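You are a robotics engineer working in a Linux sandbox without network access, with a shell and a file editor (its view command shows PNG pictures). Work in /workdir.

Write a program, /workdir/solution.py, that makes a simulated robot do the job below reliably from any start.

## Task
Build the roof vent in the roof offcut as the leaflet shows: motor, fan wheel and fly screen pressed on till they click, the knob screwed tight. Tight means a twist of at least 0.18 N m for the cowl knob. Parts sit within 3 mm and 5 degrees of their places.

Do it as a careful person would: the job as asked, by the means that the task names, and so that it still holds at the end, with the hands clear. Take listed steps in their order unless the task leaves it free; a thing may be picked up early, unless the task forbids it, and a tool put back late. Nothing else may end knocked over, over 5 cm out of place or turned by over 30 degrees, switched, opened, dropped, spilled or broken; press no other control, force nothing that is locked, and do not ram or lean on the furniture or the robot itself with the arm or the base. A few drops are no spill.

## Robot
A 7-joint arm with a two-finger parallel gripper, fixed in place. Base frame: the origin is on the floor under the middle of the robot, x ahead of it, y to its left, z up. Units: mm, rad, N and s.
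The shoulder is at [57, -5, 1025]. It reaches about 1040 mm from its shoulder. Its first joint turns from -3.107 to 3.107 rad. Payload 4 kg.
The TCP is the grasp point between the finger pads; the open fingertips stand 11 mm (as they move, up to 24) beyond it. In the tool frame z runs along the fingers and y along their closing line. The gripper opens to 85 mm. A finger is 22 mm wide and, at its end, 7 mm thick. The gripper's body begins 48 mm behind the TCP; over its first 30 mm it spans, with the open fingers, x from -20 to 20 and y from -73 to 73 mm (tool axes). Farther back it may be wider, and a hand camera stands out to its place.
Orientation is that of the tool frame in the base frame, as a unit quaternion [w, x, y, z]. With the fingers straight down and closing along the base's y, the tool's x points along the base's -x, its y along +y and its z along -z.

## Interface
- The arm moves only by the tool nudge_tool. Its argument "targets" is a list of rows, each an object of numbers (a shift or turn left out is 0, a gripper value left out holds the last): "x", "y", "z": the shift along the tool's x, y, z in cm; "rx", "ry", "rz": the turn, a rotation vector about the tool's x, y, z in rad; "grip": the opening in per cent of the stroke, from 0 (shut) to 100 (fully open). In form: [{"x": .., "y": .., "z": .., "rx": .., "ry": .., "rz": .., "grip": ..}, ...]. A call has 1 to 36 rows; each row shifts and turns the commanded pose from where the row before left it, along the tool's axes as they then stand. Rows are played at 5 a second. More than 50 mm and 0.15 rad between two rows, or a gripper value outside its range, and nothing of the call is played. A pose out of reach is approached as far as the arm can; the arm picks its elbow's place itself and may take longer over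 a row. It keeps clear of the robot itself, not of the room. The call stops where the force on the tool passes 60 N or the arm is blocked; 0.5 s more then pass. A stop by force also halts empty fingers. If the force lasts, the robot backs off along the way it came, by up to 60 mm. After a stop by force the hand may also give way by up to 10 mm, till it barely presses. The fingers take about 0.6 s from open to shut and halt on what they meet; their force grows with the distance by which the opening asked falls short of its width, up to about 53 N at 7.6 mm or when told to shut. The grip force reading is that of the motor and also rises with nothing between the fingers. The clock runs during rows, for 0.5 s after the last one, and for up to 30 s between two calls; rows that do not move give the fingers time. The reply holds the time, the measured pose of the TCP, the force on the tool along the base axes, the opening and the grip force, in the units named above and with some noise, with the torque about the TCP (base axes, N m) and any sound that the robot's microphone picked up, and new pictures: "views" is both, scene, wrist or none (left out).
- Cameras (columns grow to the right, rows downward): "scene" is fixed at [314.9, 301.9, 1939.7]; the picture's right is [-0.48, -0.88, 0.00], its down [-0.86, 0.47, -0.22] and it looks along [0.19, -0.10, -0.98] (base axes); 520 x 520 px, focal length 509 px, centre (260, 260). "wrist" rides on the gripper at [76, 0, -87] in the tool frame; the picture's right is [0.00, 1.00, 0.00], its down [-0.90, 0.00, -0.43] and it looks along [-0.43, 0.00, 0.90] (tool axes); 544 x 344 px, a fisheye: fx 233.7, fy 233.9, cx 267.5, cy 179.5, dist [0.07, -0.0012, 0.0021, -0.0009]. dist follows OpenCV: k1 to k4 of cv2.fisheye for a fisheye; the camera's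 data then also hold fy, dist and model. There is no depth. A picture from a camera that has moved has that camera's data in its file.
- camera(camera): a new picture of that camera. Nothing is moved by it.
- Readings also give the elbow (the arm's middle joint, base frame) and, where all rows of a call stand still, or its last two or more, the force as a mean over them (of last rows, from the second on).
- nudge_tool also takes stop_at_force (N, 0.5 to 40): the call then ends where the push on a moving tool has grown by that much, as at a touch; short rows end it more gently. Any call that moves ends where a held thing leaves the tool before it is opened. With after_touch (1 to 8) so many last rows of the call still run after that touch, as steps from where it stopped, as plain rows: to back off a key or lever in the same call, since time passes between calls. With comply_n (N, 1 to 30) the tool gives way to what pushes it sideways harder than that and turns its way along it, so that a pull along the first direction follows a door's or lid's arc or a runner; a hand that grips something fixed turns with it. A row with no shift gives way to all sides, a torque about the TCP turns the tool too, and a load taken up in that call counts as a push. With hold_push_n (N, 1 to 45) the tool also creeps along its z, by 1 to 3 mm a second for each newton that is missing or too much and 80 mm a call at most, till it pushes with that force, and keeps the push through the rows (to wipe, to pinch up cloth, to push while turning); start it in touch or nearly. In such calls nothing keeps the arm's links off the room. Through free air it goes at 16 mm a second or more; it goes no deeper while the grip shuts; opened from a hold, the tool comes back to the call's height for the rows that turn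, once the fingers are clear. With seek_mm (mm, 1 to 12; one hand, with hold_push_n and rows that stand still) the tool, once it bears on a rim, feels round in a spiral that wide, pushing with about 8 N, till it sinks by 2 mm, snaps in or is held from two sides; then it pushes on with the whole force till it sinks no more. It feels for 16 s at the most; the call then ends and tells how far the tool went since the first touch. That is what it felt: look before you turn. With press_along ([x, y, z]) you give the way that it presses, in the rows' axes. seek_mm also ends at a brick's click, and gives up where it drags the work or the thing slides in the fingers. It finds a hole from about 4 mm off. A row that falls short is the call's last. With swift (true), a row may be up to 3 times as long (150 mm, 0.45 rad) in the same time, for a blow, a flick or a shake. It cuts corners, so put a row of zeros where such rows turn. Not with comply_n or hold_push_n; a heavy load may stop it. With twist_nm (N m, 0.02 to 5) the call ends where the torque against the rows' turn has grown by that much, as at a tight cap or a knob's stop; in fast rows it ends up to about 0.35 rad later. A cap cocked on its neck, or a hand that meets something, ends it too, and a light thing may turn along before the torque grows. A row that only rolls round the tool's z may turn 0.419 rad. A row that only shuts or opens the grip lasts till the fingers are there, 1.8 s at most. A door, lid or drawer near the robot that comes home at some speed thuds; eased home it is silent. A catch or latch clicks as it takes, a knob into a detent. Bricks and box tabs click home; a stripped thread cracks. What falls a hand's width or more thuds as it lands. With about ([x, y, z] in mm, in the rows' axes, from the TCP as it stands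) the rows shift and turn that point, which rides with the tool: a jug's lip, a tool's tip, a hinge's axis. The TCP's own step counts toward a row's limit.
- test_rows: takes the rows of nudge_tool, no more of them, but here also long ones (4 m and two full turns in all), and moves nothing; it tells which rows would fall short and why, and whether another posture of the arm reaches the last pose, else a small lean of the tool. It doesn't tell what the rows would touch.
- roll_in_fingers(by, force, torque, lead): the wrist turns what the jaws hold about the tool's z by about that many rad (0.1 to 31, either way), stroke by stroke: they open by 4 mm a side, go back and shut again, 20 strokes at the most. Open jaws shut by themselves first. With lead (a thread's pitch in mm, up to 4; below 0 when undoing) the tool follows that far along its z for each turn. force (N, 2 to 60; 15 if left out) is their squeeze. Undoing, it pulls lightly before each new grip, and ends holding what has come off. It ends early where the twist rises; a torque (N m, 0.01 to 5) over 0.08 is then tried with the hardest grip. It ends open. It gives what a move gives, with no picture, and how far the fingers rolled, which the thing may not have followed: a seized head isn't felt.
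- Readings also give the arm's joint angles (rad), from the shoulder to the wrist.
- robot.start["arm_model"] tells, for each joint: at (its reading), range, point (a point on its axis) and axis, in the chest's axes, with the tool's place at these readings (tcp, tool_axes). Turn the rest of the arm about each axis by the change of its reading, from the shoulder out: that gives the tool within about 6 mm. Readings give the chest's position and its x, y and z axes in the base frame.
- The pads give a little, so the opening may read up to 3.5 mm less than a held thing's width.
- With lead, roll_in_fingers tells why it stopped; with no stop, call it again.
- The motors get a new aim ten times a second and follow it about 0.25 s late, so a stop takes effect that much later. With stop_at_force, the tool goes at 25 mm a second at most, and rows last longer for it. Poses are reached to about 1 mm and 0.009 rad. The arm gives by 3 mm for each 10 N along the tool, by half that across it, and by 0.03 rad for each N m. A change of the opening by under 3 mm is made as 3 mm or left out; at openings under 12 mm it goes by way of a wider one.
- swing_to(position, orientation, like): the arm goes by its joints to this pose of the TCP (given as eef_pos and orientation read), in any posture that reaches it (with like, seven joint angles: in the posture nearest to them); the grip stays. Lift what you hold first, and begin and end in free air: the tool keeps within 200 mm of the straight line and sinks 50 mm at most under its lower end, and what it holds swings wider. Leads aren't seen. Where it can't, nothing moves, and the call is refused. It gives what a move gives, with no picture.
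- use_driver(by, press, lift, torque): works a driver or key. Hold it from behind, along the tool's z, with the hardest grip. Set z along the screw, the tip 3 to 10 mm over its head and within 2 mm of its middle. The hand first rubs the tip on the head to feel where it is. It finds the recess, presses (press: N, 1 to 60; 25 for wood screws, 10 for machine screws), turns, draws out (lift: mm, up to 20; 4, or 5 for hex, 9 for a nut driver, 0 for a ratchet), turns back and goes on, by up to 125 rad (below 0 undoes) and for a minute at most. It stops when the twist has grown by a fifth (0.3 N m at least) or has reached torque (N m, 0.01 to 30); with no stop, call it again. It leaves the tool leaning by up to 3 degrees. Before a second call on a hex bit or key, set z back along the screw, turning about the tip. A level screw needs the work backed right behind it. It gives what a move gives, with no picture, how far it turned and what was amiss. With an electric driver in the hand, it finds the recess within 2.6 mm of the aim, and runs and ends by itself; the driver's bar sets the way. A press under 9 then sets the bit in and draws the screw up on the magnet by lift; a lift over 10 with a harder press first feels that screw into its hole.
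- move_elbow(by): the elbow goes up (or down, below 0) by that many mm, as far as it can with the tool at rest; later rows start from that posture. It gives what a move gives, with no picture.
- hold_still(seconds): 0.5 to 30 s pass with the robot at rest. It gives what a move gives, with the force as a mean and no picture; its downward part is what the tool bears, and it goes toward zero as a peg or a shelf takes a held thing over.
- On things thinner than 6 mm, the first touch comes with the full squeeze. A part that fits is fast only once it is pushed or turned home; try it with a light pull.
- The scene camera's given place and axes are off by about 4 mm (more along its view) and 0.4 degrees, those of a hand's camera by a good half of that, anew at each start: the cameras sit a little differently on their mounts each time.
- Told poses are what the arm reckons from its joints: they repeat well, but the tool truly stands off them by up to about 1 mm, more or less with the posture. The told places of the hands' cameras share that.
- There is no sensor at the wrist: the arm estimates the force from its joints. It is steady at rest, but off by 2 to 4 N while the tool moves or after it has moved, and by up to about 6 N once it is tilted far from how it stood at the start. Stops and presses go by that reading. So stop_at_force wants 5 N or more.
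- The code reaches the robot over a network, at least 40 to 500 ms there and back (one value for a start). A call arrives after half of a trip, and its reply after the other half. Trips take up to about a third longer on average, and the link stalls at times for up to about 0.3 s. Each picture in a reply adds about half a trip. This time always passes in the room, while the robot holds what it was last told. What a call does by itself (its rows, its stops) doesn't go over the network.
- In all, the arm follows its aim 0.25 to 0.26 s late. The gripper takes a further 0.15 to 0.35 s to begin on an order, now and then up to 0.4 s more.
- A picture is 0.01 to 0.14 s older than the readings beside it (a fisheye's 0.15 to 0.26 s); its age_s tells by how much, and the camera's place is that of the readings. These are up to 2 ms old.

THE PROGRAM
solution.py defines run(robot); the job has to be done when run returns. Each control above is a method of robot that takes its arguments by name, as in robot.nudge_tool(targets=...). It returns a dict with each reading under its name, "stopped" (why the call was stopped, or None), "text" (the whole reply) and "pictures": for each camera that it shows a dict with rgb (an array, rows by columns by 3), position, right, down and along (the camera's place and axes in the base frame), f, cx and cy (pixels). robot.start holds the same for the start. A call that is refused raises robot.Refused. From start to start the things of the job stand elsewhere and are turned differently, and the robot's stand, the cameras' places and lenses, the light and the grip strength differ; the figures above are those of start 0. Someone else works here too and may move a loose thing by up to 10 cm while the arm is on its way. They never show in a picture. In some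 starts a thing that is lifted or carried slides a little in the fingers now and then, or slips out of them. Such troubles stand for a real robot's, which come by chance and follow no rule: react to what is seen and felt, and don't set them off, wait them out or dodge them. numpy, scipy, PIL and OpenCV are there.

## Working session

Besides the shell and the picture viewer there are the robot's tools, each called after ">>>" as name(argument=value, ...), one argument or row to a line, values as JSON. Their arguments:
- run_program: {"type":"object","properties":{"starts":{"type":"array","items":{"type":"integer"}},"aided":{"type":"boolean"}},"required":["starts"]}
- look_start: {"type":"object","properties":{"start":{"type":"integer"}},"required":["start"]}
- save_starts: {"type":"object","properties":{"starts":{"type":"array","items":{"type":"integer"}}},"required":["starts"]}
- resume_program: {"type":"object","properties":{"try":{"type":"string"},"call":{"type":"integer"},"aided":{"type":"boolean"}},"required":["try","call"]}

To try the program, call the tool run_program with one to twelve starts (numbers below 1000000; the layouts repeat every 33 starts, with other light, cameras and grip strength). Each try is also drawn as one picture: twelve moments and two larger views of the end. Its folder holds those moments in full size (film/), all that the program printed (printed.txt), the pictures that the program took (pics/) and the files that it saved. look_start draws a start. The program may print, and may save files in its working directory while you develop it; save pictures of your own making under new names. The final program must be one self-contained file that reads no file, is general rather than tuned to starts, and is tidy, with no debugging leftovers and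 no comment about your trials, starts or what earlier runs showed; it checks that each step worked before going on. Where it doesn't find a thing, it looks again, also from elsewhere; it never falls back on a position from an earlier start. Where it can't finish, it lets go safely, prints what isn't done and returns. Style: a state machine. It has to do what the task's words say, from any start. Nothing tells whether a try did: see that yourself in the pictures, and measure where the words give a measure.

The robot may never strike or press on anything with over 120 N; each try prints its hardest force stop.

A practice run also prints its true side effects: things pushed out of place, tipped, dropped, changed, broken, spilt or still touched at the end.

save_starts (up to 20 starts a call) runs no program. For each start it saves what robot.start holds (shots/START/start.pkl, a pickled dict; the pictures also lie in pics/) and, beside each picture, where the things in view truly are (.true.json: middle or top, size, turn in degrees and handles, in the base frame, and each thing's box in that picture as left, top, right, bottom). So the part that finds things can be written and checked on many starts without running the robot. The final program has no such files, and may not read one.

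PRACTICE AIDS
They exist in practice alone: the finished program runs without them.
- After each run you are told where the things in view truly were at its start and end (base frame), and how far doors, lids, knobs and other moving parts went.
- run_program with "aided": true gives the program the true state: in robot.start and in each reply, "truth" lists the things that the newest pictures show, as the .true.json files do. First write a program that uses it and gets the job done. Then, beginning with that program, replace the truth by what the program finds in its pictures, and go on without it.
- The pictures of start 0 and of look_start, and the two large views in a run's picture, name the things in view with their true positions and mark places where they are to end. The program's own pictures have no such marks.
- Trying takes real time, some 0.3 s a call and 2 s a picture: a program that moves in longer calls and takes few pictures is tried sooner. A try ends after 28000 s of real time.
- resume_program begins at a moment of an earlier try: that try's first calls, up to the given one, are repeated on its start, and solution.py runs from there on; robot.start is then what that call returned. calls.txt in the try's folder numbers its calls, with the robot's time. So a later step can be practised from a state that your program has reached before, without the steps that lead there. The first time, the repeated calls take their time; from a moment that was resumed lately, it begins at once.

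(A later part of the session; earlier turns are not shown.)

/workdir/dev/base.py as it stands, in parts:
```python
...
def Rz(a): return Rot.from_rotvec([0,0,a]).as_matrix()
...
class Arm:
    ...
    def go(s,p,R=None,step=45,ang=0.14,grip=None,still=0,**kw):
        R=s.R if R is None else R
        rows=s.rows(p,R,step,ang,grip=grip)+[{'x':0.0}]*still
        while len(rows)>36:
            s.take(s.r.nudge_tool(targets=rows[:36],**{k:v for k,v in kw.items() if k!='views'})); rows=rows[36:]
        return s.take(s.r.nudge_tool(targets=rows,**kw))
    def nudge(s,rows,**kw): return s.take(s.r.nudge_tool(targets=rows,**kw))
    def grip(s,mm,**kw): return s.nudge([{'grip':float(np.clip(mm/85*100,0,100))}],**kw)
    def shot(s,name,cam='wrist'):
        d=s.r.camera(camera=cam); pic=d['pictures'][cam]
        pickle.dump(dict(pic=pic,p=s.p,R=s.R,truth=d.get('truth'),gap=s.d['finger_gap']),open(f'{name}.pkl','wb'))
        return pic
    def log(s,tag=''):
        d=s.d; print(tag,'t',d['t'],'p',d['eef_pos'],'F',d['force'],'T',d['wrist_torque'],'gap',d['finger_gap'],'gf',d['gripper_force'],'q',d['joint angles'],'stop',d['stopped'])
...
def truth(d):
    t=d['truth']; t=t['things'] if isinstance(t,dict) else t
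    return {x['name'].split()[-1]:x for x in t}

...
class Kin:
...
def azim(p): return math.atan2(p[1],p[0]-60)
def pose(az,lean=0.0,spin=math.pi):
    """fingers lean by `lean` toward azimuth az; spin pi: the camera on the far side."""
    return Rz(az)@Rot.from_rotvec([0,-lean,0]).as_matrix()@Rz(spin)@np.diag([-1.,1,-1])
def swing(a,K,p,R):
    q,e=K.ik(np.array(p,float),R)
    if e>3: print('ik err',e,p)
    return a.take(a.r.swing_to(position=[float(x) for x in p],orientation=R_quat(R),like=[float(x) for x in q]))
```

View /tmp/a.png

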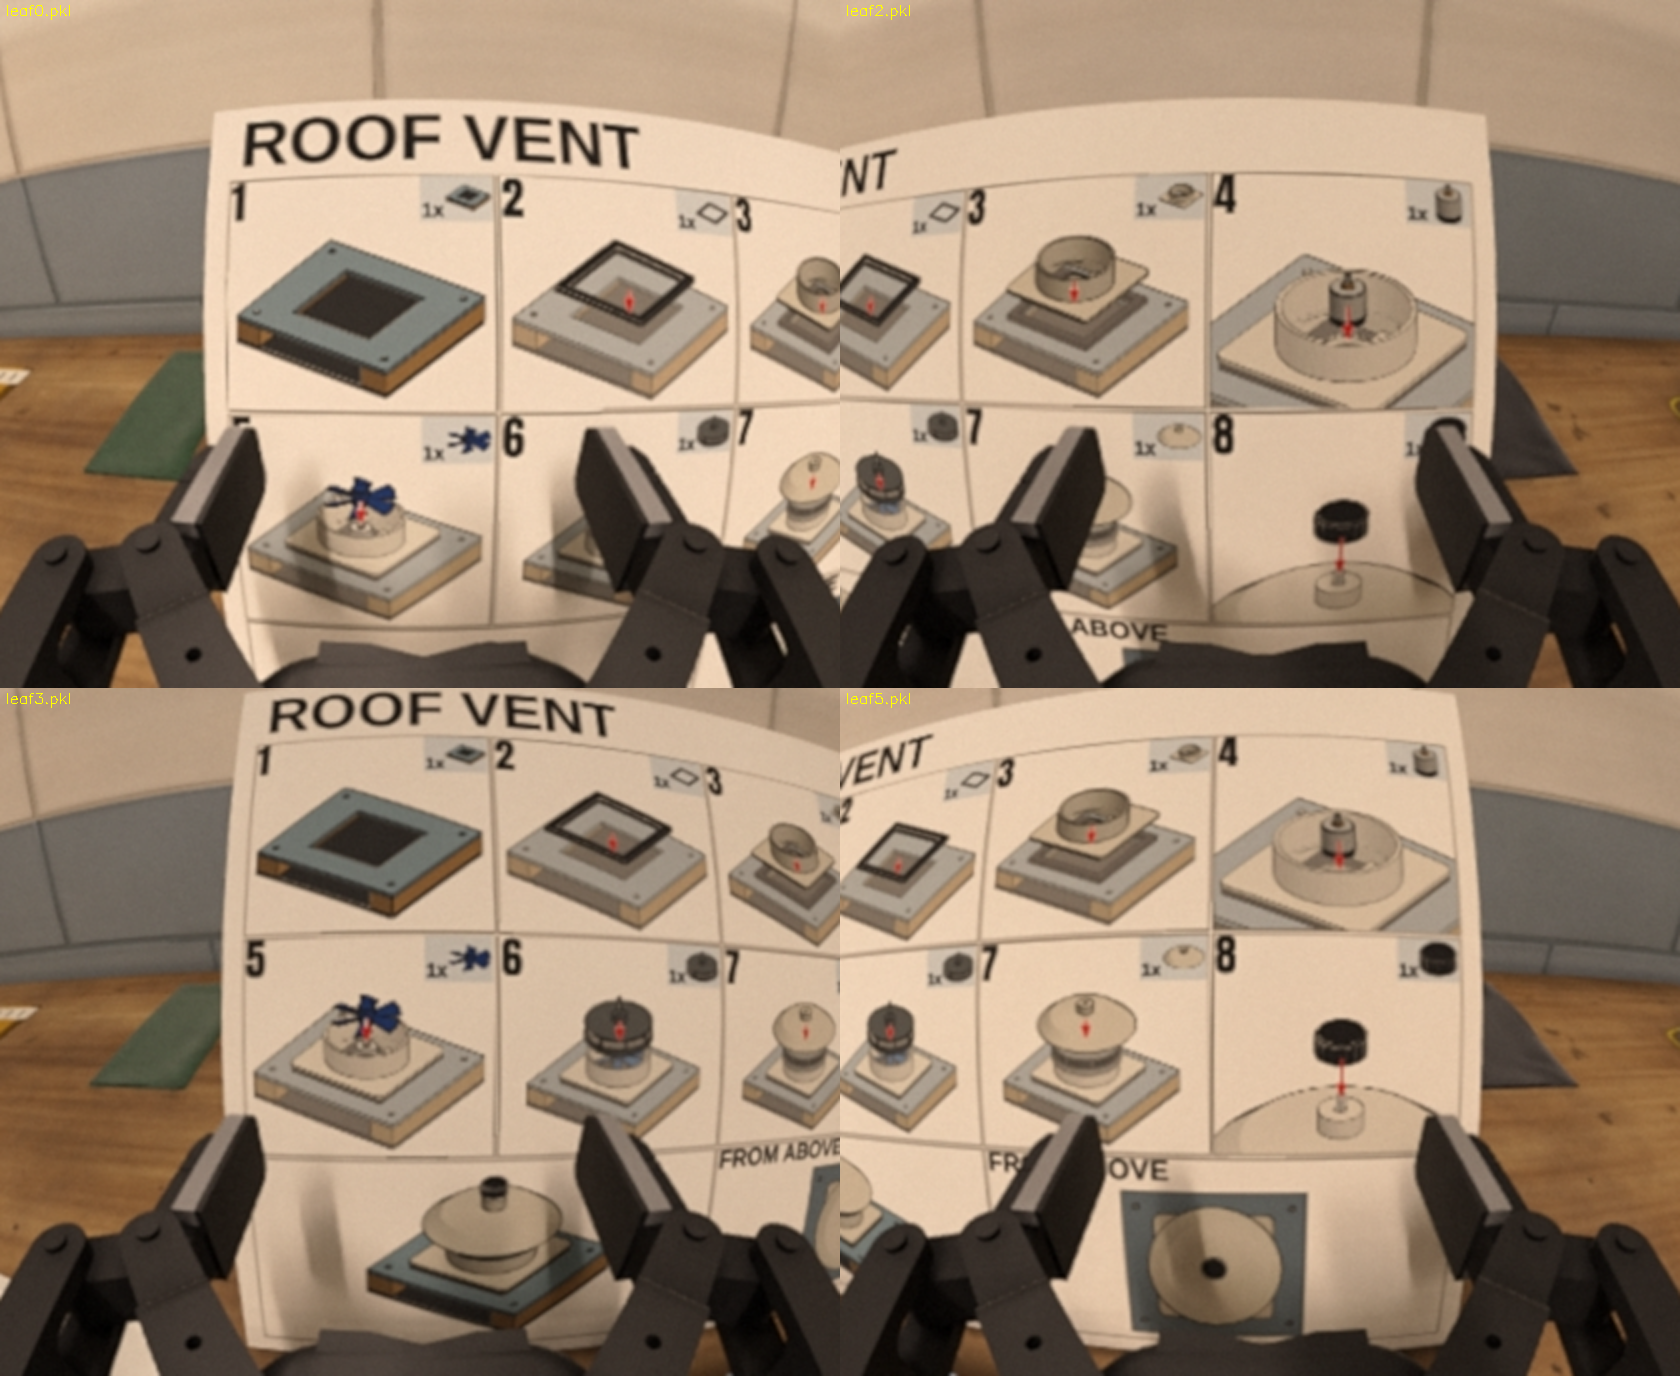

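View /tmp/b.png

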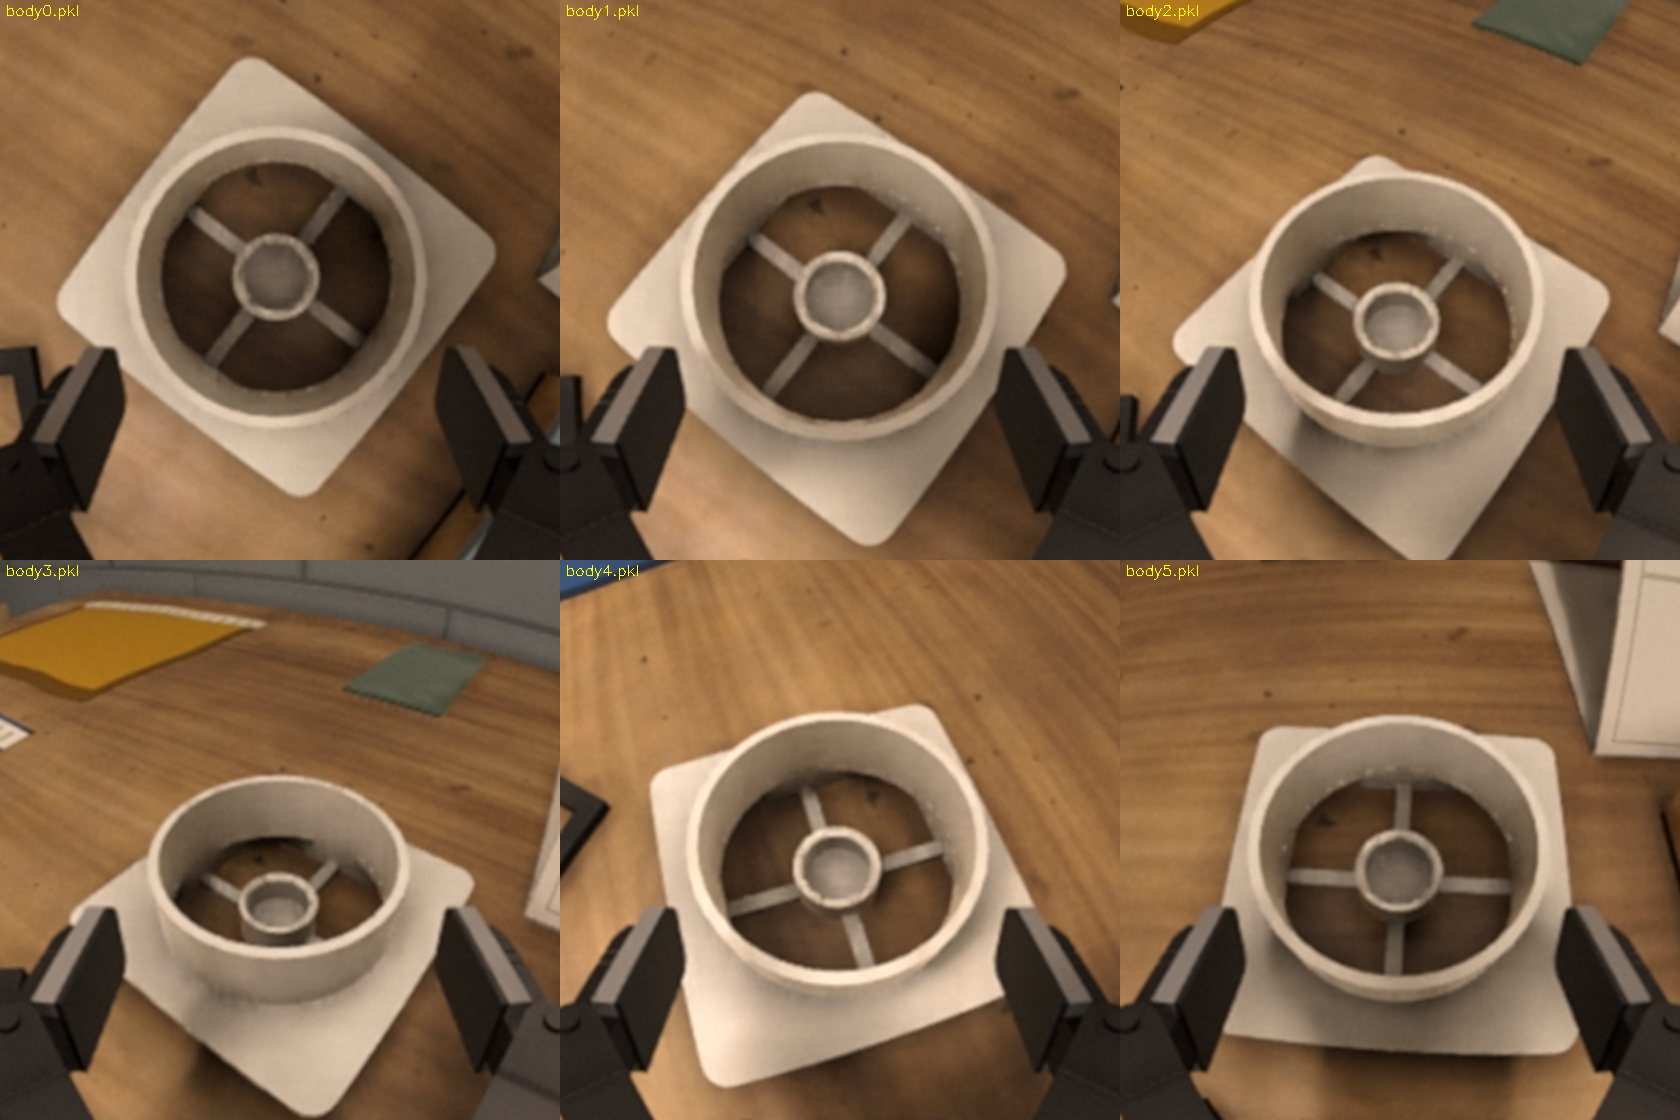

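```bash
cd /workdir; cat > dev/geo.py <<'EOF'
import math,pickle,numpy as np,cv2
from scipy.spatial.transform import Rotation as Rot
from scipy.optimize import least_squares
from scipy.ndimage import map_coordinates
class V:
    def __init__(s,f):
        d=pickle.load(open(f,'rb')); s.d=d; s.pic=p=d['pic']; s.name=f
        s.C=np.array(p['position'],float); s.A=np.array([p['right'],p['down'],p['along']],float); s.rgb=p['rgb']
        s.im=cv2.GaussianBlur(p['rgb'].astype(np.float32),(0,0),0.6)
    def proj(s,P,h=np.zeros(6)):
        p=s.pic; X=((P-s.C)@s.A.T-h[:3])@Rot.from_rotvec(h[3:]/100).as_matrix()
        if 'dist' in p:
            r=np.hypot(X[:,0],X[:,1])+1e-9; t=np.arctan2(r,X[:,2]); k=p['dist']; t2=t*t
            g=t*(1+t2*(k[0]+t2*(k[1]+t2*(k[2]+t2*k[3]))))/r
            return np.c_[p['cx']+p['f']*g*X[:,0],p['cy']+p['fy']*g*X[:,1]]
        return np.c_[p['cx']-.5+p['f']*X[:,0]/X[:,2],p['cy']-.5+p['f']*X[:,1]/X[:,2]]
    def back(s,u,v,z,h=np.zeros(6)):
        r=least_squares(lambda x:s.proj(np.array([[x[0],x[1],z]]),h)[0]-[u,v],(s.C+s.A[2]*150)[:2]); return r.x
def circ(c,r,z,n=60,a0=0,a1=2*np.pi):
    a=np.linspace(a0,a1,n,endpoint=False); return np.c_[c[0]+r*np.cos(a),c[1]+r*np.sin(a),np.full(n,z)],np.c_[-np.sin(a),np.cos(a),0*a]
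def rect(c,yaw,a,b,z,n=14,m=0.85):
    t=np.linspace(-m,m,n); o=np.ones(n)
    P=np.r_[np.c_[a*o,b*t],np.c_[-a*t,b*o],np.c_[-a*o,-b*t],np.c_[a*t,-b*o]]; T=np.repeat([[0,1],[-1,0],[0,-1],[1,0]],n,0)
    R=np.array([[np.cos(yaw),-np.sin(yaw)],[np.sin(yaw),np.cos(yaw)]])
    return np.c_[P@R.T+c[:2],np.full(4*n,z)],np.c_[T@R.T,np.zeros(4*n)]
def fingermask(uv):
    du=abs(uv[:,0]-270); v=uv[:,1]
    return ((du>72)&(v>207))|(v>315)|(uv[:,0]<30)|(uv[:,0]>510)|(v<6)
def search(v,P,T,h,w):
    uv=v.proj(P,h); t=v.proj(P+T*.3,h)-uv; t/=np.linalg.norm(t,axis=1)[:,None]+1e-9; n=np.c_[t[:,1],-t[:,0]]
    s=np.arange(-w-1,w+1.01,0.5); prof=0
    for k in(-1,0,1):
        q=uv[:,None]+n[:,None]*s[None,:,None]+k*t[:,None]
        prof=prof+cv2.remap(v.im,q[...,0].astype(np.float32),q[...,1].astype(np.float32),cv2.INTER_CUBIC)/3
    g=np.linalg.norm(prof[:,2:]-prof[:,:-2],axis=2); s=s[1:-1]
    pk=(g[:,1:-1]>=g[:,2:])&(g[:,1:-1]>g[:,:-2]); sc=np.where(pk,g[:,1:-1]*np.exp(-(s[1:-1]/w)**2),0); i=sc.argmax(1)+1; r=np.arange(len(P))
    a,b,c=g[r,i-1],g[r,i],g[r,i+1]; d=s[i]+0.25*(a-c)/np.minimum(a-2*b+c,-1e-6)
    ok=(sc.max(1)>4)&~fingermask(uv)
    return uv+n*d[:,None],n,ok
def fit(items,x0,ws=(5,4,3,2,2,1.5),prior=None):
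    """items: (view, fn(x)->(P,T)); x is a dict with h0..h5"""
    keys=list(x0); x=np.array([x0[k] for k in keys],float); D=lambda x:dict(zip(keys,x)); H=lambda d:np.array([d[f'h{i}'] for i in range(6)])
    xi=x.copy(); pw=np.array([1/(prior or {}).get(k,30) for k in keys])
    for w in ws:
        d=D(x); ms=[search(v,*f(d,v),H(d),w) for v,f in items]
        def res(x):
            d=D(x); h=H(d); return np.concatenate([((v.proj(f(d,v)[0],h)-m)*n).sum(1)*ok for (v,f),(m,n,ok) in zip(items,ms)]+[(x-xi)*pw])
        r=least_squares(res,x,loss='cauchy',f_scale=0.5,max_nfev=8); x=r.x
    f=r.fun[r.fun!=0]; print('median res',np.median(abs(f)))
    return D(x)
def draw(views,items,d,out,crop=(130,30,410,320),s=3,cols=3):
    h=np.array([d[f'h{i}'] for i in range(6)]); ims=[]
    for v in views:
        im=cv2.resize(v.rgb[:,:,::-1],None,fx=s,fy=s,interpolation=cv2.INTER_CUBIC)
        for vv,f in items:
            if vv is v:
                for u in v.proj(f(d,v)[0],h):
                    if abs(u).max()<2000: cv2.circle(im,(int((u[0]+.5)*s*16-8),int((u[1]+.5)*s*16-8)),16,(0,255,0),-1,cv2.LINE_AA,4)
        ims.append(im[crop[1]*s:crop[3]*s,crop[0]*s:crop[2]*s])
    while len(ims)%cols: ims.append(ims[0]*0)
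    cv2.imwrite(out,np.vstack([np.hstack(ims[i:i+cols]) for i in range(0,len(ims),cols)]))
H0={f'h{i}':0. for i in range(6)}
EOF
cat > /tmp/g1.py <<'EOF'
import sys; sys.path.insert(0,'dev'); from geo import *
A='runs/003_start0/';B='runs/004_start0/'
o=[V(A+f'offcut{i}.pkl') for i in (0,2,3,4)]
print([o[0].back(u/1.5,v/1.5,890).round(1) for u,v in [(280,150),(535,150),(308,355),(505,354),(163,65),(652,64),(196,101),(618,100)]])
s=V(A+'seal2.pkl'); print([s.back((u-816)/1.5,(v-1032)/1.5,858).round(1) for u,v in [(1148,1120),(1396,1242),(1274,1419),(1164,1154),(1362,1251)]])
b=[V(B+f'body{i}.pkl') for i in range(6)]
print([b[0].back(130+u/2,40+v/2,902).round(1) for u,v in [(126,275),(136,275),(415,275),(426,275)]])
print([b[0].back(130+u/2,40+v/2,872).round(1) for u,v in [(233,275),(241,275),(311,275),(319,275)]])
sc=[V(A+f'screen{i}.pkl') for i in range(5)]+[V(B+f'screen{i}.pkl') for i in range(3)]
it=[]
for v in o:
    it.append((v,lambda d,v:rect([d['ox'],d['oy']],d['oa'],d['hole'],d['hole'],890)))
    it.append((v,lambda d,v:rect([d['ox'],d['oy']],d['oa'],d['A'],d['B'],890)))
for v in b:
    it.append((v,lambda d,v:circ([d['bx'],d['by']],d['ro'],902)))
    it.append((v,lambda d,v:circ([d['bx'],d['by']],d['ri'],902)))
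    it.append((v,lambda d,v:rect([d['bx'],d['by']],d['ba'],72,72,d['zf'])))
    it.append((v,lambda d,v:circ([d['bx'],d['by']],d['so'],d['zs'],24)))
    it.append((v,lambda d,v:circ([d['bx'],d['by']],d['si'],d['zs'],24)))
for v in sc:
    it.append((v,lambda d,v:circ([d['sx'],d['sy']],d['sr'],d['sz'])))
x=dict(H0,ox=665,oy=200,oa=0,hole=52,A=100,B=110,bx=730,by=446,ba=-0.07,ro=53,ri=49,zf=868,so=18,si=15,zs=875,sx=464,sy=-100,sr=58,sz=882)
d=fit(it,x,ws=(7,6,5,4,3,2,2,1.5)); print({k:round(float(v),2) for k,v in d.items()})
draw([o[0],o[3],b[0],b[3],b[5],sc[4]],it,d,'/tmp/a.png',s=2,crop=(100,20,440,330))
EOF
python3 /tmp/g1.py
```

```text
[array([607.9, 147.3]), array([608. , 257.4]), array([717.4, 147.2]), array([716.9, 256.8]), array([563.4,  92.9]), array([562.9, 312.7]), array([582.5, 108.9]), array([582.1, 295.7])]
[array([528.1, 438. ]), array([439.8, 541. ]), array([541.8, 628.5]), array([528.7, 455.2]), array([459. , 538.3])]
[array([701.5, 490.8]), array([703.6, 487.7]), array([758.8, 404.8]), array([761.1, 401.4])]
[array([721.5, 460.9]), array([723.4, 458.1]), array([739.4, 434.1]), array([741.3, 431.3])]
median res 0.22476702450881134
{'h0': -0.73, 'h1': 0.22, 'h2': 1.62, 'h3': -0.46, 'h4': -0.39, 'h5': 0.34, 'ox': 663.39, 'oy': 200.41, 'oa': -0.0, 'hole': 54.94, 'A': 99.07, 'B': 109.09, 'bx': 728.74, 'by': 446.51, 'ba': -0.08, 'ro': 53.42, 'ri': 49.21, 'zf': 868.97, 'so': 18.14, 'si': 18.14, 'zs': 868.23, 'sx': 463.38, 'sy': -99.4, 'sr': 57.7, 'sz': 878.58}
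```

View /tmp/a.png

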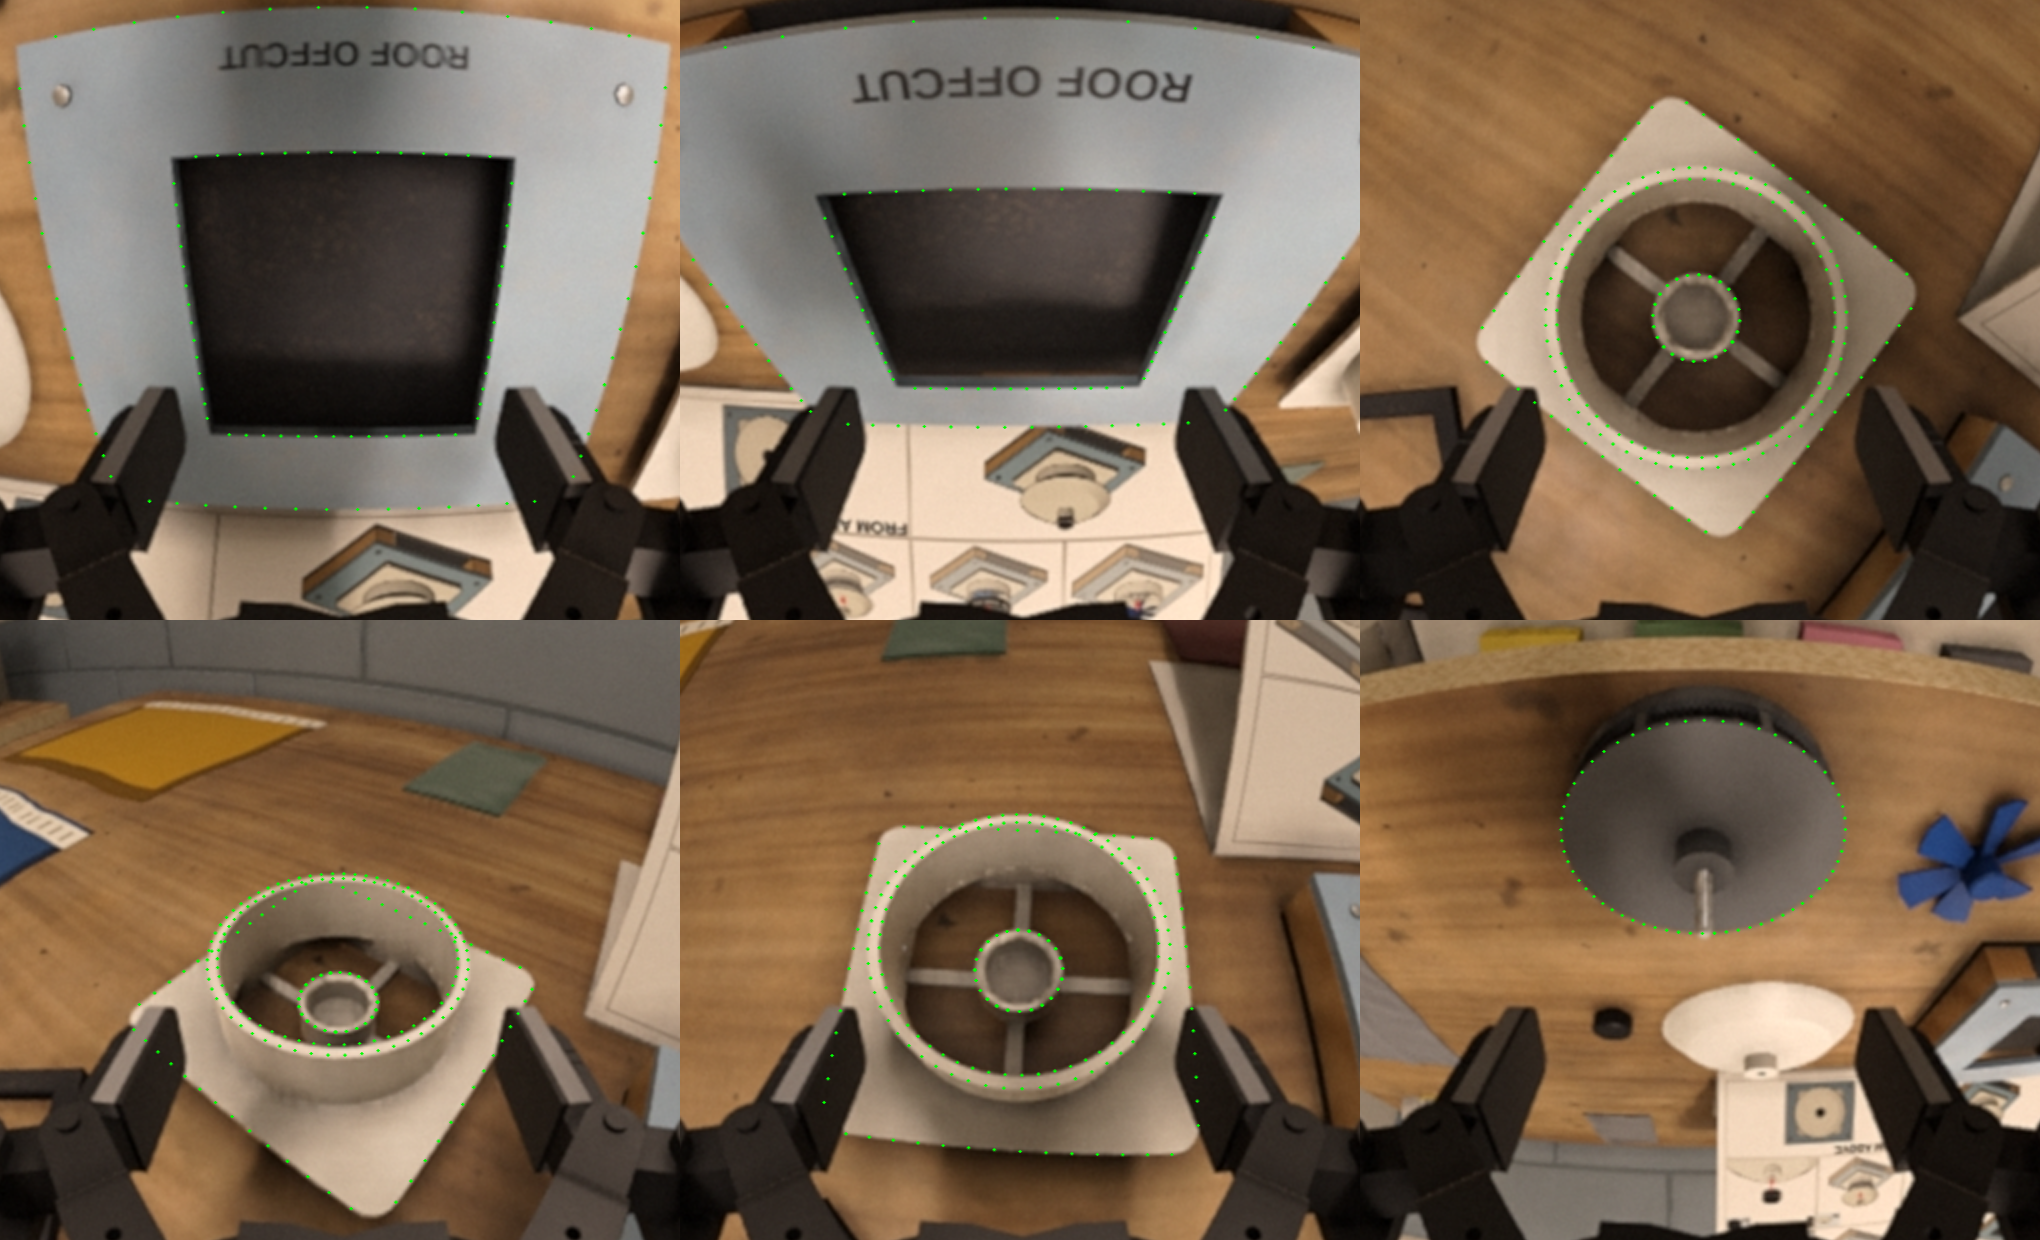

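```bash
cd /workdir; cat > /tmp/g2.py <<'EOF'
import sys; sys.path.insert(0,'dev'); from geo import *
A='runs/003_start0/';B='runs/004_start0/'
h=dict(h0=-.73,h1=.22,h2=1.62,h3=-.46,h4=-.39,h5=.34); pr={k:0.01 for k in h}
def show(d): print({k:round(float(v),2) for k,v in d.items() if k not in h})
sc=[V(A+f'screen{i}.pkl') for i in range(5)]+[V(B+f'screen{i}.pkl') for i in range(3)]
it=[]
for v in sc:
    it.append((v,lambda d,v:circ([d['sx'],d['sy']],d['sr'],d['sz'])))
    it.append((v,lambda d,v:circ([d['sx'],d['sy']],d['br'],d['bz'],30)))
d=fit(it,dict(h,sx=463.4,sy=-99.4,sr=57.7,sz=878.5,br=12,bz=895),prior=pr); show(d)
draw([sc[i] for i in (0,4,7)],it,d,'/tmp/a1.png',s=3,crop=(180,60,360,260))
cw=[V(A+f'cowl{i}.pkl') for i in range(5)]; it=[]
for v in cw:
    it.append((v,lambda d,v:circ([d['x'],d['y']],d['r'],d['z'])))
    it.append((v,lambda d,v:circ([d['x'],d['y']],d['br'],d['bz'],30)))
    it.append((v,lambda d,v:circ([d['x'],d['y']],d['hr'],d['bz'],12)))
    it.append((v,lambda d,v:circ([d['x'],d['y']],d['kr'],d['kz'],30)))
d=fit(it,dict(h,x=699,y=-49.5,r=82,z=852,br=14,bz=891,hr=3.7,kr=64,kz=868),prior=pr); show(d)
draw([cw[i] for i in (0,2,4)],it,d,'/tmp/a2.png',s=3,crop=(180,60,360,260))
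w=[V(A+f'wheel{i}.pkl') for i in range(5)]+[V(B+f'wheel{i}.pkl') for i in range(3)]; it=[]
for v in w: it.append((v,lambda d,v:circ([d['x'],d['y']],d['r'],d['z'],30)))
d=fit(it,dict(h,x=491.5,y=48.4,r=10,z=872),prior=pr,ws=(3,2,2,1.5)); show(d)
draw([w[i] for i in (5,6,7)],it,d,'/tmp/a3.png',s=3,crop=(180,60,360,260))
w=[V(A+f'knob{i}.pkl') for i in range(5)]; it=[]
for v in w: it.append((v,lambda d,v:circ([d['x'],d['y']],d['r'],d['z'],30)))
d=fit(it,dict(h,x=669.5,y=-169.5,r=16,z=869),prior=pr,ws=(3,2,2,1.5)); show(d)
w=[V(A+f'seal{i}.pkl') for i in (2,3,4)]+[V(A+'body2.pkl'),V(A+'body4.pkl')]; it=[]
for v in w:
    it.append((v,lambda d,v:rect([d['x'],d['y']],d['a'],d['o'],d['o'],858)))
    it.append((v,lambda d,v:rect([d['x'],d['y']],d['a'],d['i'],d['i'],858)))
d=fit(it,dict(h,x=537,y=534,a=np.radians(-139),o=69,i=57),prior=pr); show(d)
cv2.imwrite('/tmp/a.png',np.vstack([cv2.imread(f'/tmp/a{i}.png') for i in (1,2,3)]))
EOF
python3 /tmp/g2.py
```

```text
median res 0.1893119912194104
{'sx': 463.41, 'sy': -99.38, 'sr': 57.69, 'sz': 878.6, 'br': 11.86, 'bz': 892.56}
median res 0.148456537636594
{'x': 699.01, 'y': -49.54, 'r': 81.63, 'z': 851.53, 'br': 13.92, 'bz': 890.06, 'hr': 3.24, 'kr': 60.64, 'kz': 868.47}
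median res 0.2504453335904335
{'x': 490.98, 'y': 48.18, 'r': 9.58, 'z': 871.71}
median res 0.19607191602246554
{'x': 668.65, 'y': -169.27, 'r': 15.91, 'z': 866.6}
median res 0.32552286913492734
{'x': 537.31, 'y': 533.4, 'a': -2.43, 'o': 68.2, 'i': 55.19}
```

View /tmp/a.png

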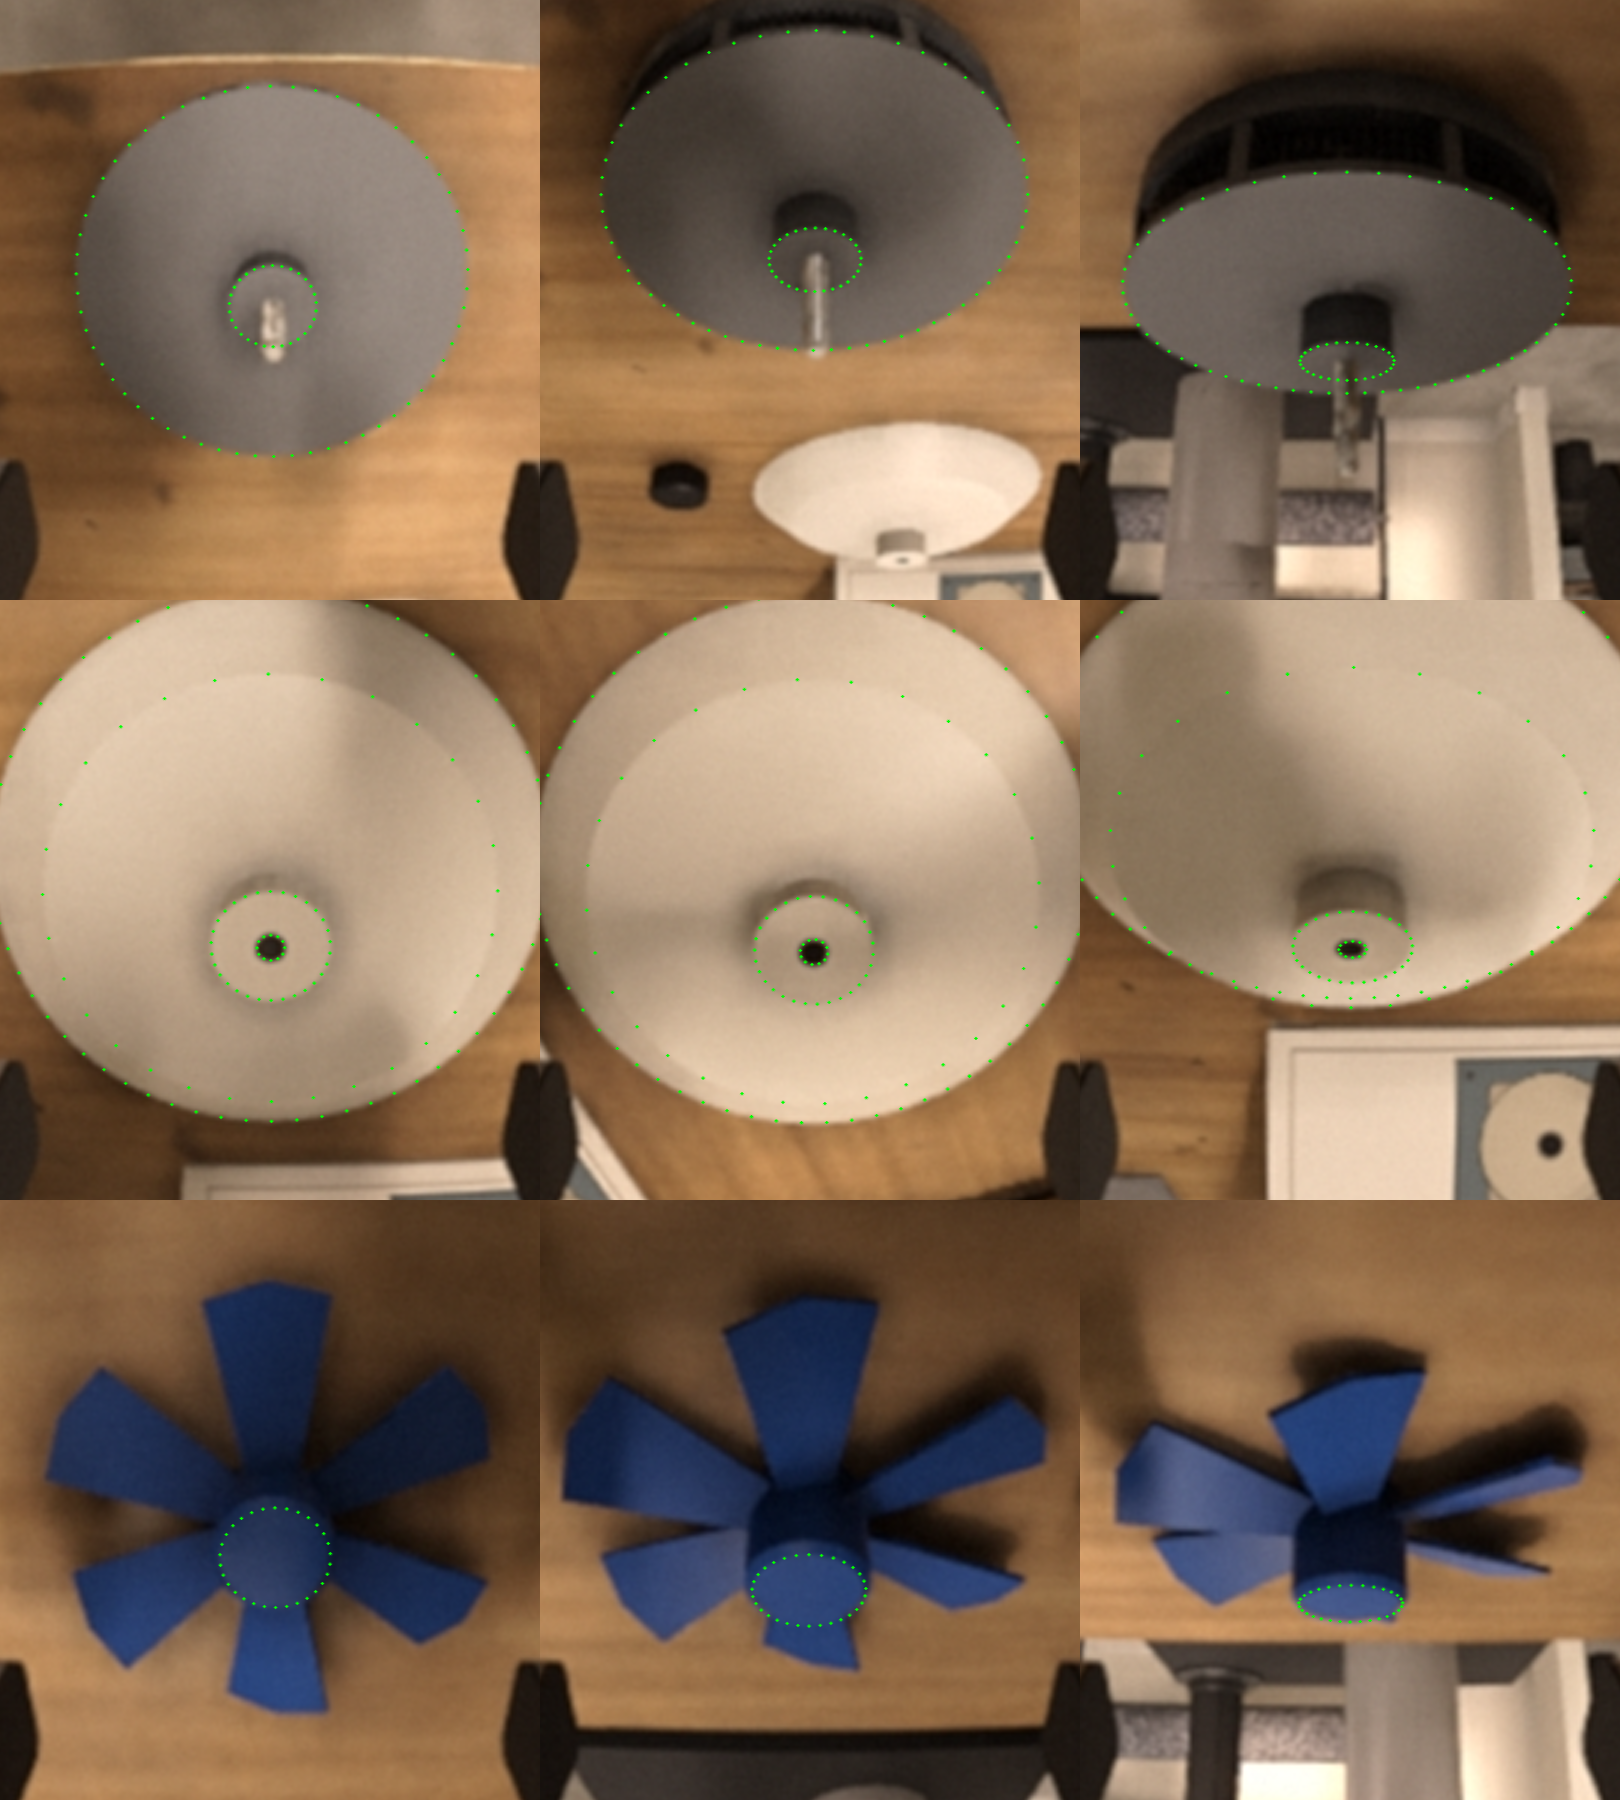

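```bash
cd /workdir; cat >> dev/base.py <<'EOF'

def wrap(a,p=2*math.pi): return (a+p/2)%p-p/2
def settle(a,p,R,n=3,tol=0.25):
    for i in range(n):
        e=np.linalg.norm(a.p-p); ea=np.linalg.norm(Rot.from_matrix(a.R.T@R).as_rotvec())
        if e<tol and ea<0.002: break
        a.go(p,R,still=1); print('   settle',(a.p-p).round(2),Rot.from_matrix(a.R@R.T).as_rotvec().round(4))
def snd(a):
    return [l for l in a.d['text'].split('\n') if not l.startswith(('t:','eef','orient','force:','wrist_t','finger_gap','gripper_f','joint','elbow','chest'))]
def tr(a,*names):
    d=a.r.camera(camera='scene'); T=truth(d); T.update(truth(a.r.camera(camera='wrist')))
    for n in names: print('   truth',n,{k:v for k,v in T.get(n,{}).items() if k in('centre','yaw','tilt','foot_top_z')})
    return T
def hv(az): return np.array([math.cos(az),math.sin(az),0])
Z=np.array([0,0,1.])
def travel(a,p,R,z=1010):
    a.go([a.p[0],a.p[1],max(a.p[2],z)]); a.go([p[0],p[1],max(z,p[2])],R); a.go(p,R,still=1)
EOF
cat > dev/ex3.py <<'EOF'
def run(robot):
    a=Arm(robot); K=Kin(robot.start); T=truth(robot.start); O=np.array([665,200,890.])-[1.2,-0.4,0]
    a.go([a.p[0],a.p[1],1200])
    swing(a,K,[500,200,1100],pose(0.4,0)); a.log('sw')
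    # seal
    c=np.array(T['seal']['centre']); az=azim(c); h=az+wrap(math.radians(T['seal']['yaw'])-az,math.pi/2)
    g=c+62.5*hv(h-math.pi/2); g[2]=850+25.5; R=pose(h,0.1); g-=R[:,2]*24-np.array([0,0,-24.]); g[2]+=1
    a.grip(40); travel(a,g+40*Z,R); a.shot('s0'); a.go(g,R,step=10,still=1); settle(a,g,R); a.log('at seal'); a.shot('s1')
    a.grip(0); a.log('gripped'); a.shot('s2'); a.go(g+40*Z,R,step=15,still=2); a.shot('s3'); tr(a,'seal')
    dh=wrap(0-h,math.pi/2); R2=Rz(dh)@R; p=O+Rz(dh)@(g-c)+4*Z
    travel(a,p+25*Z,R2,z=960); a.shot('s4'); tr(a,'seal'); settle(a,p+25*Z,R2); a.go(p+5*Z,R2,step=10); settle(a,p+5*Z,R2); a.shot('s5')
    a.go(p-5*Z,R2,step=2,stop_at_force=6); a.log(f'touch {p}'); print(snd(a)); a.nudge([{'x':0}]*3); a.log('still'); a.shot('s6')
    a.grip(30); a.log('open'); a.go(a.p+50*Z,step=15); tr(a,'seal'); a.shot('s7')
    # body
    c=np.array(T['body']['centre']); h=azim(c); R=pose(h,0.55); g=c+52*hv(h-math.pi/2); g[2]=850+52; g-=R[:,2]*8
    travel(a,g+45*Z,R); a.shot('b0'); a.go(g,R,step=10,still=1); settle(a,g,R); a.log('at body'); a.shot('b1')
    a.grip(0); a.log('gripped'); a.shot('b2'); a.go(g+40*Z,R,step=15,still=2); a.log('lifted'); a.shot('b3'); tr(a,'body')
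    dh=wrap(0-math.radians(T['body']['yaw']),math.pi/2); R2=Rz(dh)@R
    # show the underside
    a.go([520,400,1150],R); a.go([500,350,1400],pose(h,1.5)); a.log('show'); a.shot('bs0','scene'); a.go([500,350,1450],pose(h,1.5,math.pi+1.2));a.shot('bs1','scene'); a.go([500,350,1450],pose(h,1.5,math.pi-1.2));a.shot('bs2','scene'); a.go([500,350,1400],pose(h,1.5))
    a.go([520,400,1150],R)
    p=O+Rz(dh)@(g-c); p[2]=g[2]+40+8-14
    travel(a,p+35*Z,R2,z=1000); a.shot('b4'); tr(a,'body'); settle(a,p+35*Z,R2); a.go(p+18*Z,R2,step=10); settle(a,p+18*Z,R2); a.shot('b5'); tr(a,'body')
    a.go(p-8*Z,R2,step=2,stop_at_force=8); a.log(f'touch {p}'); print(snd(a)); a.nudge([{'x':0}]*3); a.log('still'); a.shot('b6');tr(a,'body','seal')
    a.grip(25); a.log('open'); a.go(a.p+60*Z,step=15); tr(a,'body','seal','offcut'); a.shot('b7')
EOF
cat dev/base.py dev/ex3.py > solution.py
```

```text
(no output)
```

>>> run_program(
  starts=[0],
  aided=true,
)

```text
start 0: the program ran to its end; ended at 102 s after 90 calls; force stops 0; side effects: none; picture: runs/005_start0/film.png
truly, at the start (base frame, mm): square seal middle [538.0, 534.0, 854.0], turned -139.0 degrees; vent body middle [730.0, 446.0, 876.0], turned -4.0 degrees; vent cowl middle [700.0, -50.0, 870.0], turned -90.0 degrees; fan motor middle [500.0, 353.0, 864.0], turned -106.0 degrees; fan wheel middle [492.0, 48.0, 861.0], turned -179.0 degrees; fly screen middle [464.0, -100.0, 886.0], turned 158.0 degrees; cowl knob middle [670.0, -170.0, 859.0], turned 87.0 degrees
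truly, at the end (base frame, mm): square seal middle [665.0, 200.0, 894.0], turned 180.0 degrees; vent body middle [666.0, 200.0, 921.0], turned -4.0 degrees; vent cowl middle [700.0, -50.0, 870.0], turned -90.0 degrees; fan motor middle [500.0, 353.0, 864.0], turned -106.0 degrees; fan wheel middle [492.0, 48.0, 861.0], turned -179.0 degrees; fly screen middle [464.0, -100.0, 886.0], turned 158.0 degrees; roof offcut middle [665.0, 200.0, 870.0], turned -90.0 degrees; vent leaflet middle [897.0, 130.0, 983.0], turned -90.0 degrees
 [0.49, 0.953, -0.038, 0.923, -0.016, 0.721, 0.093] stop None
gripped t 59.8 p [755.7, 400.1, 909.8] F [-1.9, 0.2, 0.1] T [-0.03, -0.39, 0.03] gap 5.7 gf 50.8 q [0.492, 0.953, -0.035, 0.925, -0.012, 0.721, 0.089] stop None
lifted t 61.7 p [754.8, 400.1, 948.3] F [-1.6, 0.2, -1.2] T [0.12, -0.24, -0.16] gap 5.7 gf 51.3 q [0.487, 0.92, -0.044, 0.869, -0.019, 0.808, 0.091] stop None
   truth body {'centre': [734.0, 448.0, 916.0], 'yaw': -9.0, 'tilt': 1, 'foot_top_z': [888.0, 944.0]}
show t 67.2 p [500.0, 350.4, 1400.6] F [-1.6, 0.6, 0.6] T [-0.04, 0.34, -0.48] gap 5.7 gf 50.9 q [0.101, -0.15, -0.543, 1.752, 1.08, 0.049, -1.157] stop None
   truth body {'centre': [668.0, 202.0, 945.0], 'yaw': -5.0, 'tilt': 2, 'foot_top_z': [916.0, 975.0]}
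   settle [ 0.25 -0.37  0.08] [-0.0014 -0.0004  0.0005]
   settle [-0.55  0.33 -0.32] [0.0004 0.0002 0.001 ]
   settle [-0.15  0.33  0.08] [0.0004 0.0002 0.001 ]
   settle [0.75 0.03 0.18] [ 0.0034 -0.0008 -0.0005]
   settle [-0.15  0.63 -0.02] [ 0.0042 -0.0031 -0.0001]
   settle [-0.25 -0.07 -0.22] [-0.0057  0.0002 -0.0004]
   truth body {'centre': [668.0, 202.0, 928.0], 'yaw': -5.0, 'tilt': 2, 'foot_top_z': [899.0, 957.0]}
touch [692.25320264 156.67471917 942.82019618] t 95.7 p [692.4, 156.1, 956.2] F [-1.6, 1.1, 0.7] T [-0.08, -0.12, -0.04] gap 5.7 gf 51.0 q [0.084, 0.588, -0.044, 1.503, -0.449, 0.611, 0.86] stop stopped in row 6: the force on the tool changed by as much as was asked; the commanded pose now lies on the row's line, as far along as the tool got
["stopped in row 6: the force on the tool changed by as much as was asked; the commanded pose now lies on the row's line, as far along as the tool got"]
still t 96.9 p [692.7, 156.1, 956.6] F [-0.5, 0.2, 1.2] T [0.08, -0.04, -0.04] gap 5.7 gf 51.2 q [0.089, 0.592, -0.035, 1.491, -0.442, 0.628, 0.85] stop None
   truth body {'centre': [668.0, 202.0, 924.0], 'yaw': -5.0, 'tilt': 2, 'foot_top_z': [895.0, 954.0]}
   truth seal {'centre': [665.0, 200.0, 894.0], 'yaw': 180.0, 'tilt': 0, 'foot_top_z': [890.0, 898.0]}
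open t 99.1 p [692.4, 156.1, 956.3] F [-1.3, -0.2, 1.1] T [0.02, 0.0, -0.05] gap 24.7 gf 0.1 q [0.089, 0.592, -0.037, 1.492, -0.442, 0.627, 0.85] stop None
   truth body {'centre': [666.0, 200.0, 921.0], 'yaw': -4.0, 'tilt': 8, 'foot_top_z': [882.0, 960.0]}
   truth seal {'centre': [665.0, 200.0, 894.0], 'yaw': 180.0, 'tilt': 0, 'foot_top_z': [890.0, 898.0]}
   truth offcut {'centre': [665.0, 200.0, 870.0], 'yaw': -90.0, 'tilt': 0, 'foot_top_z': [850.0, 890.0]}
```

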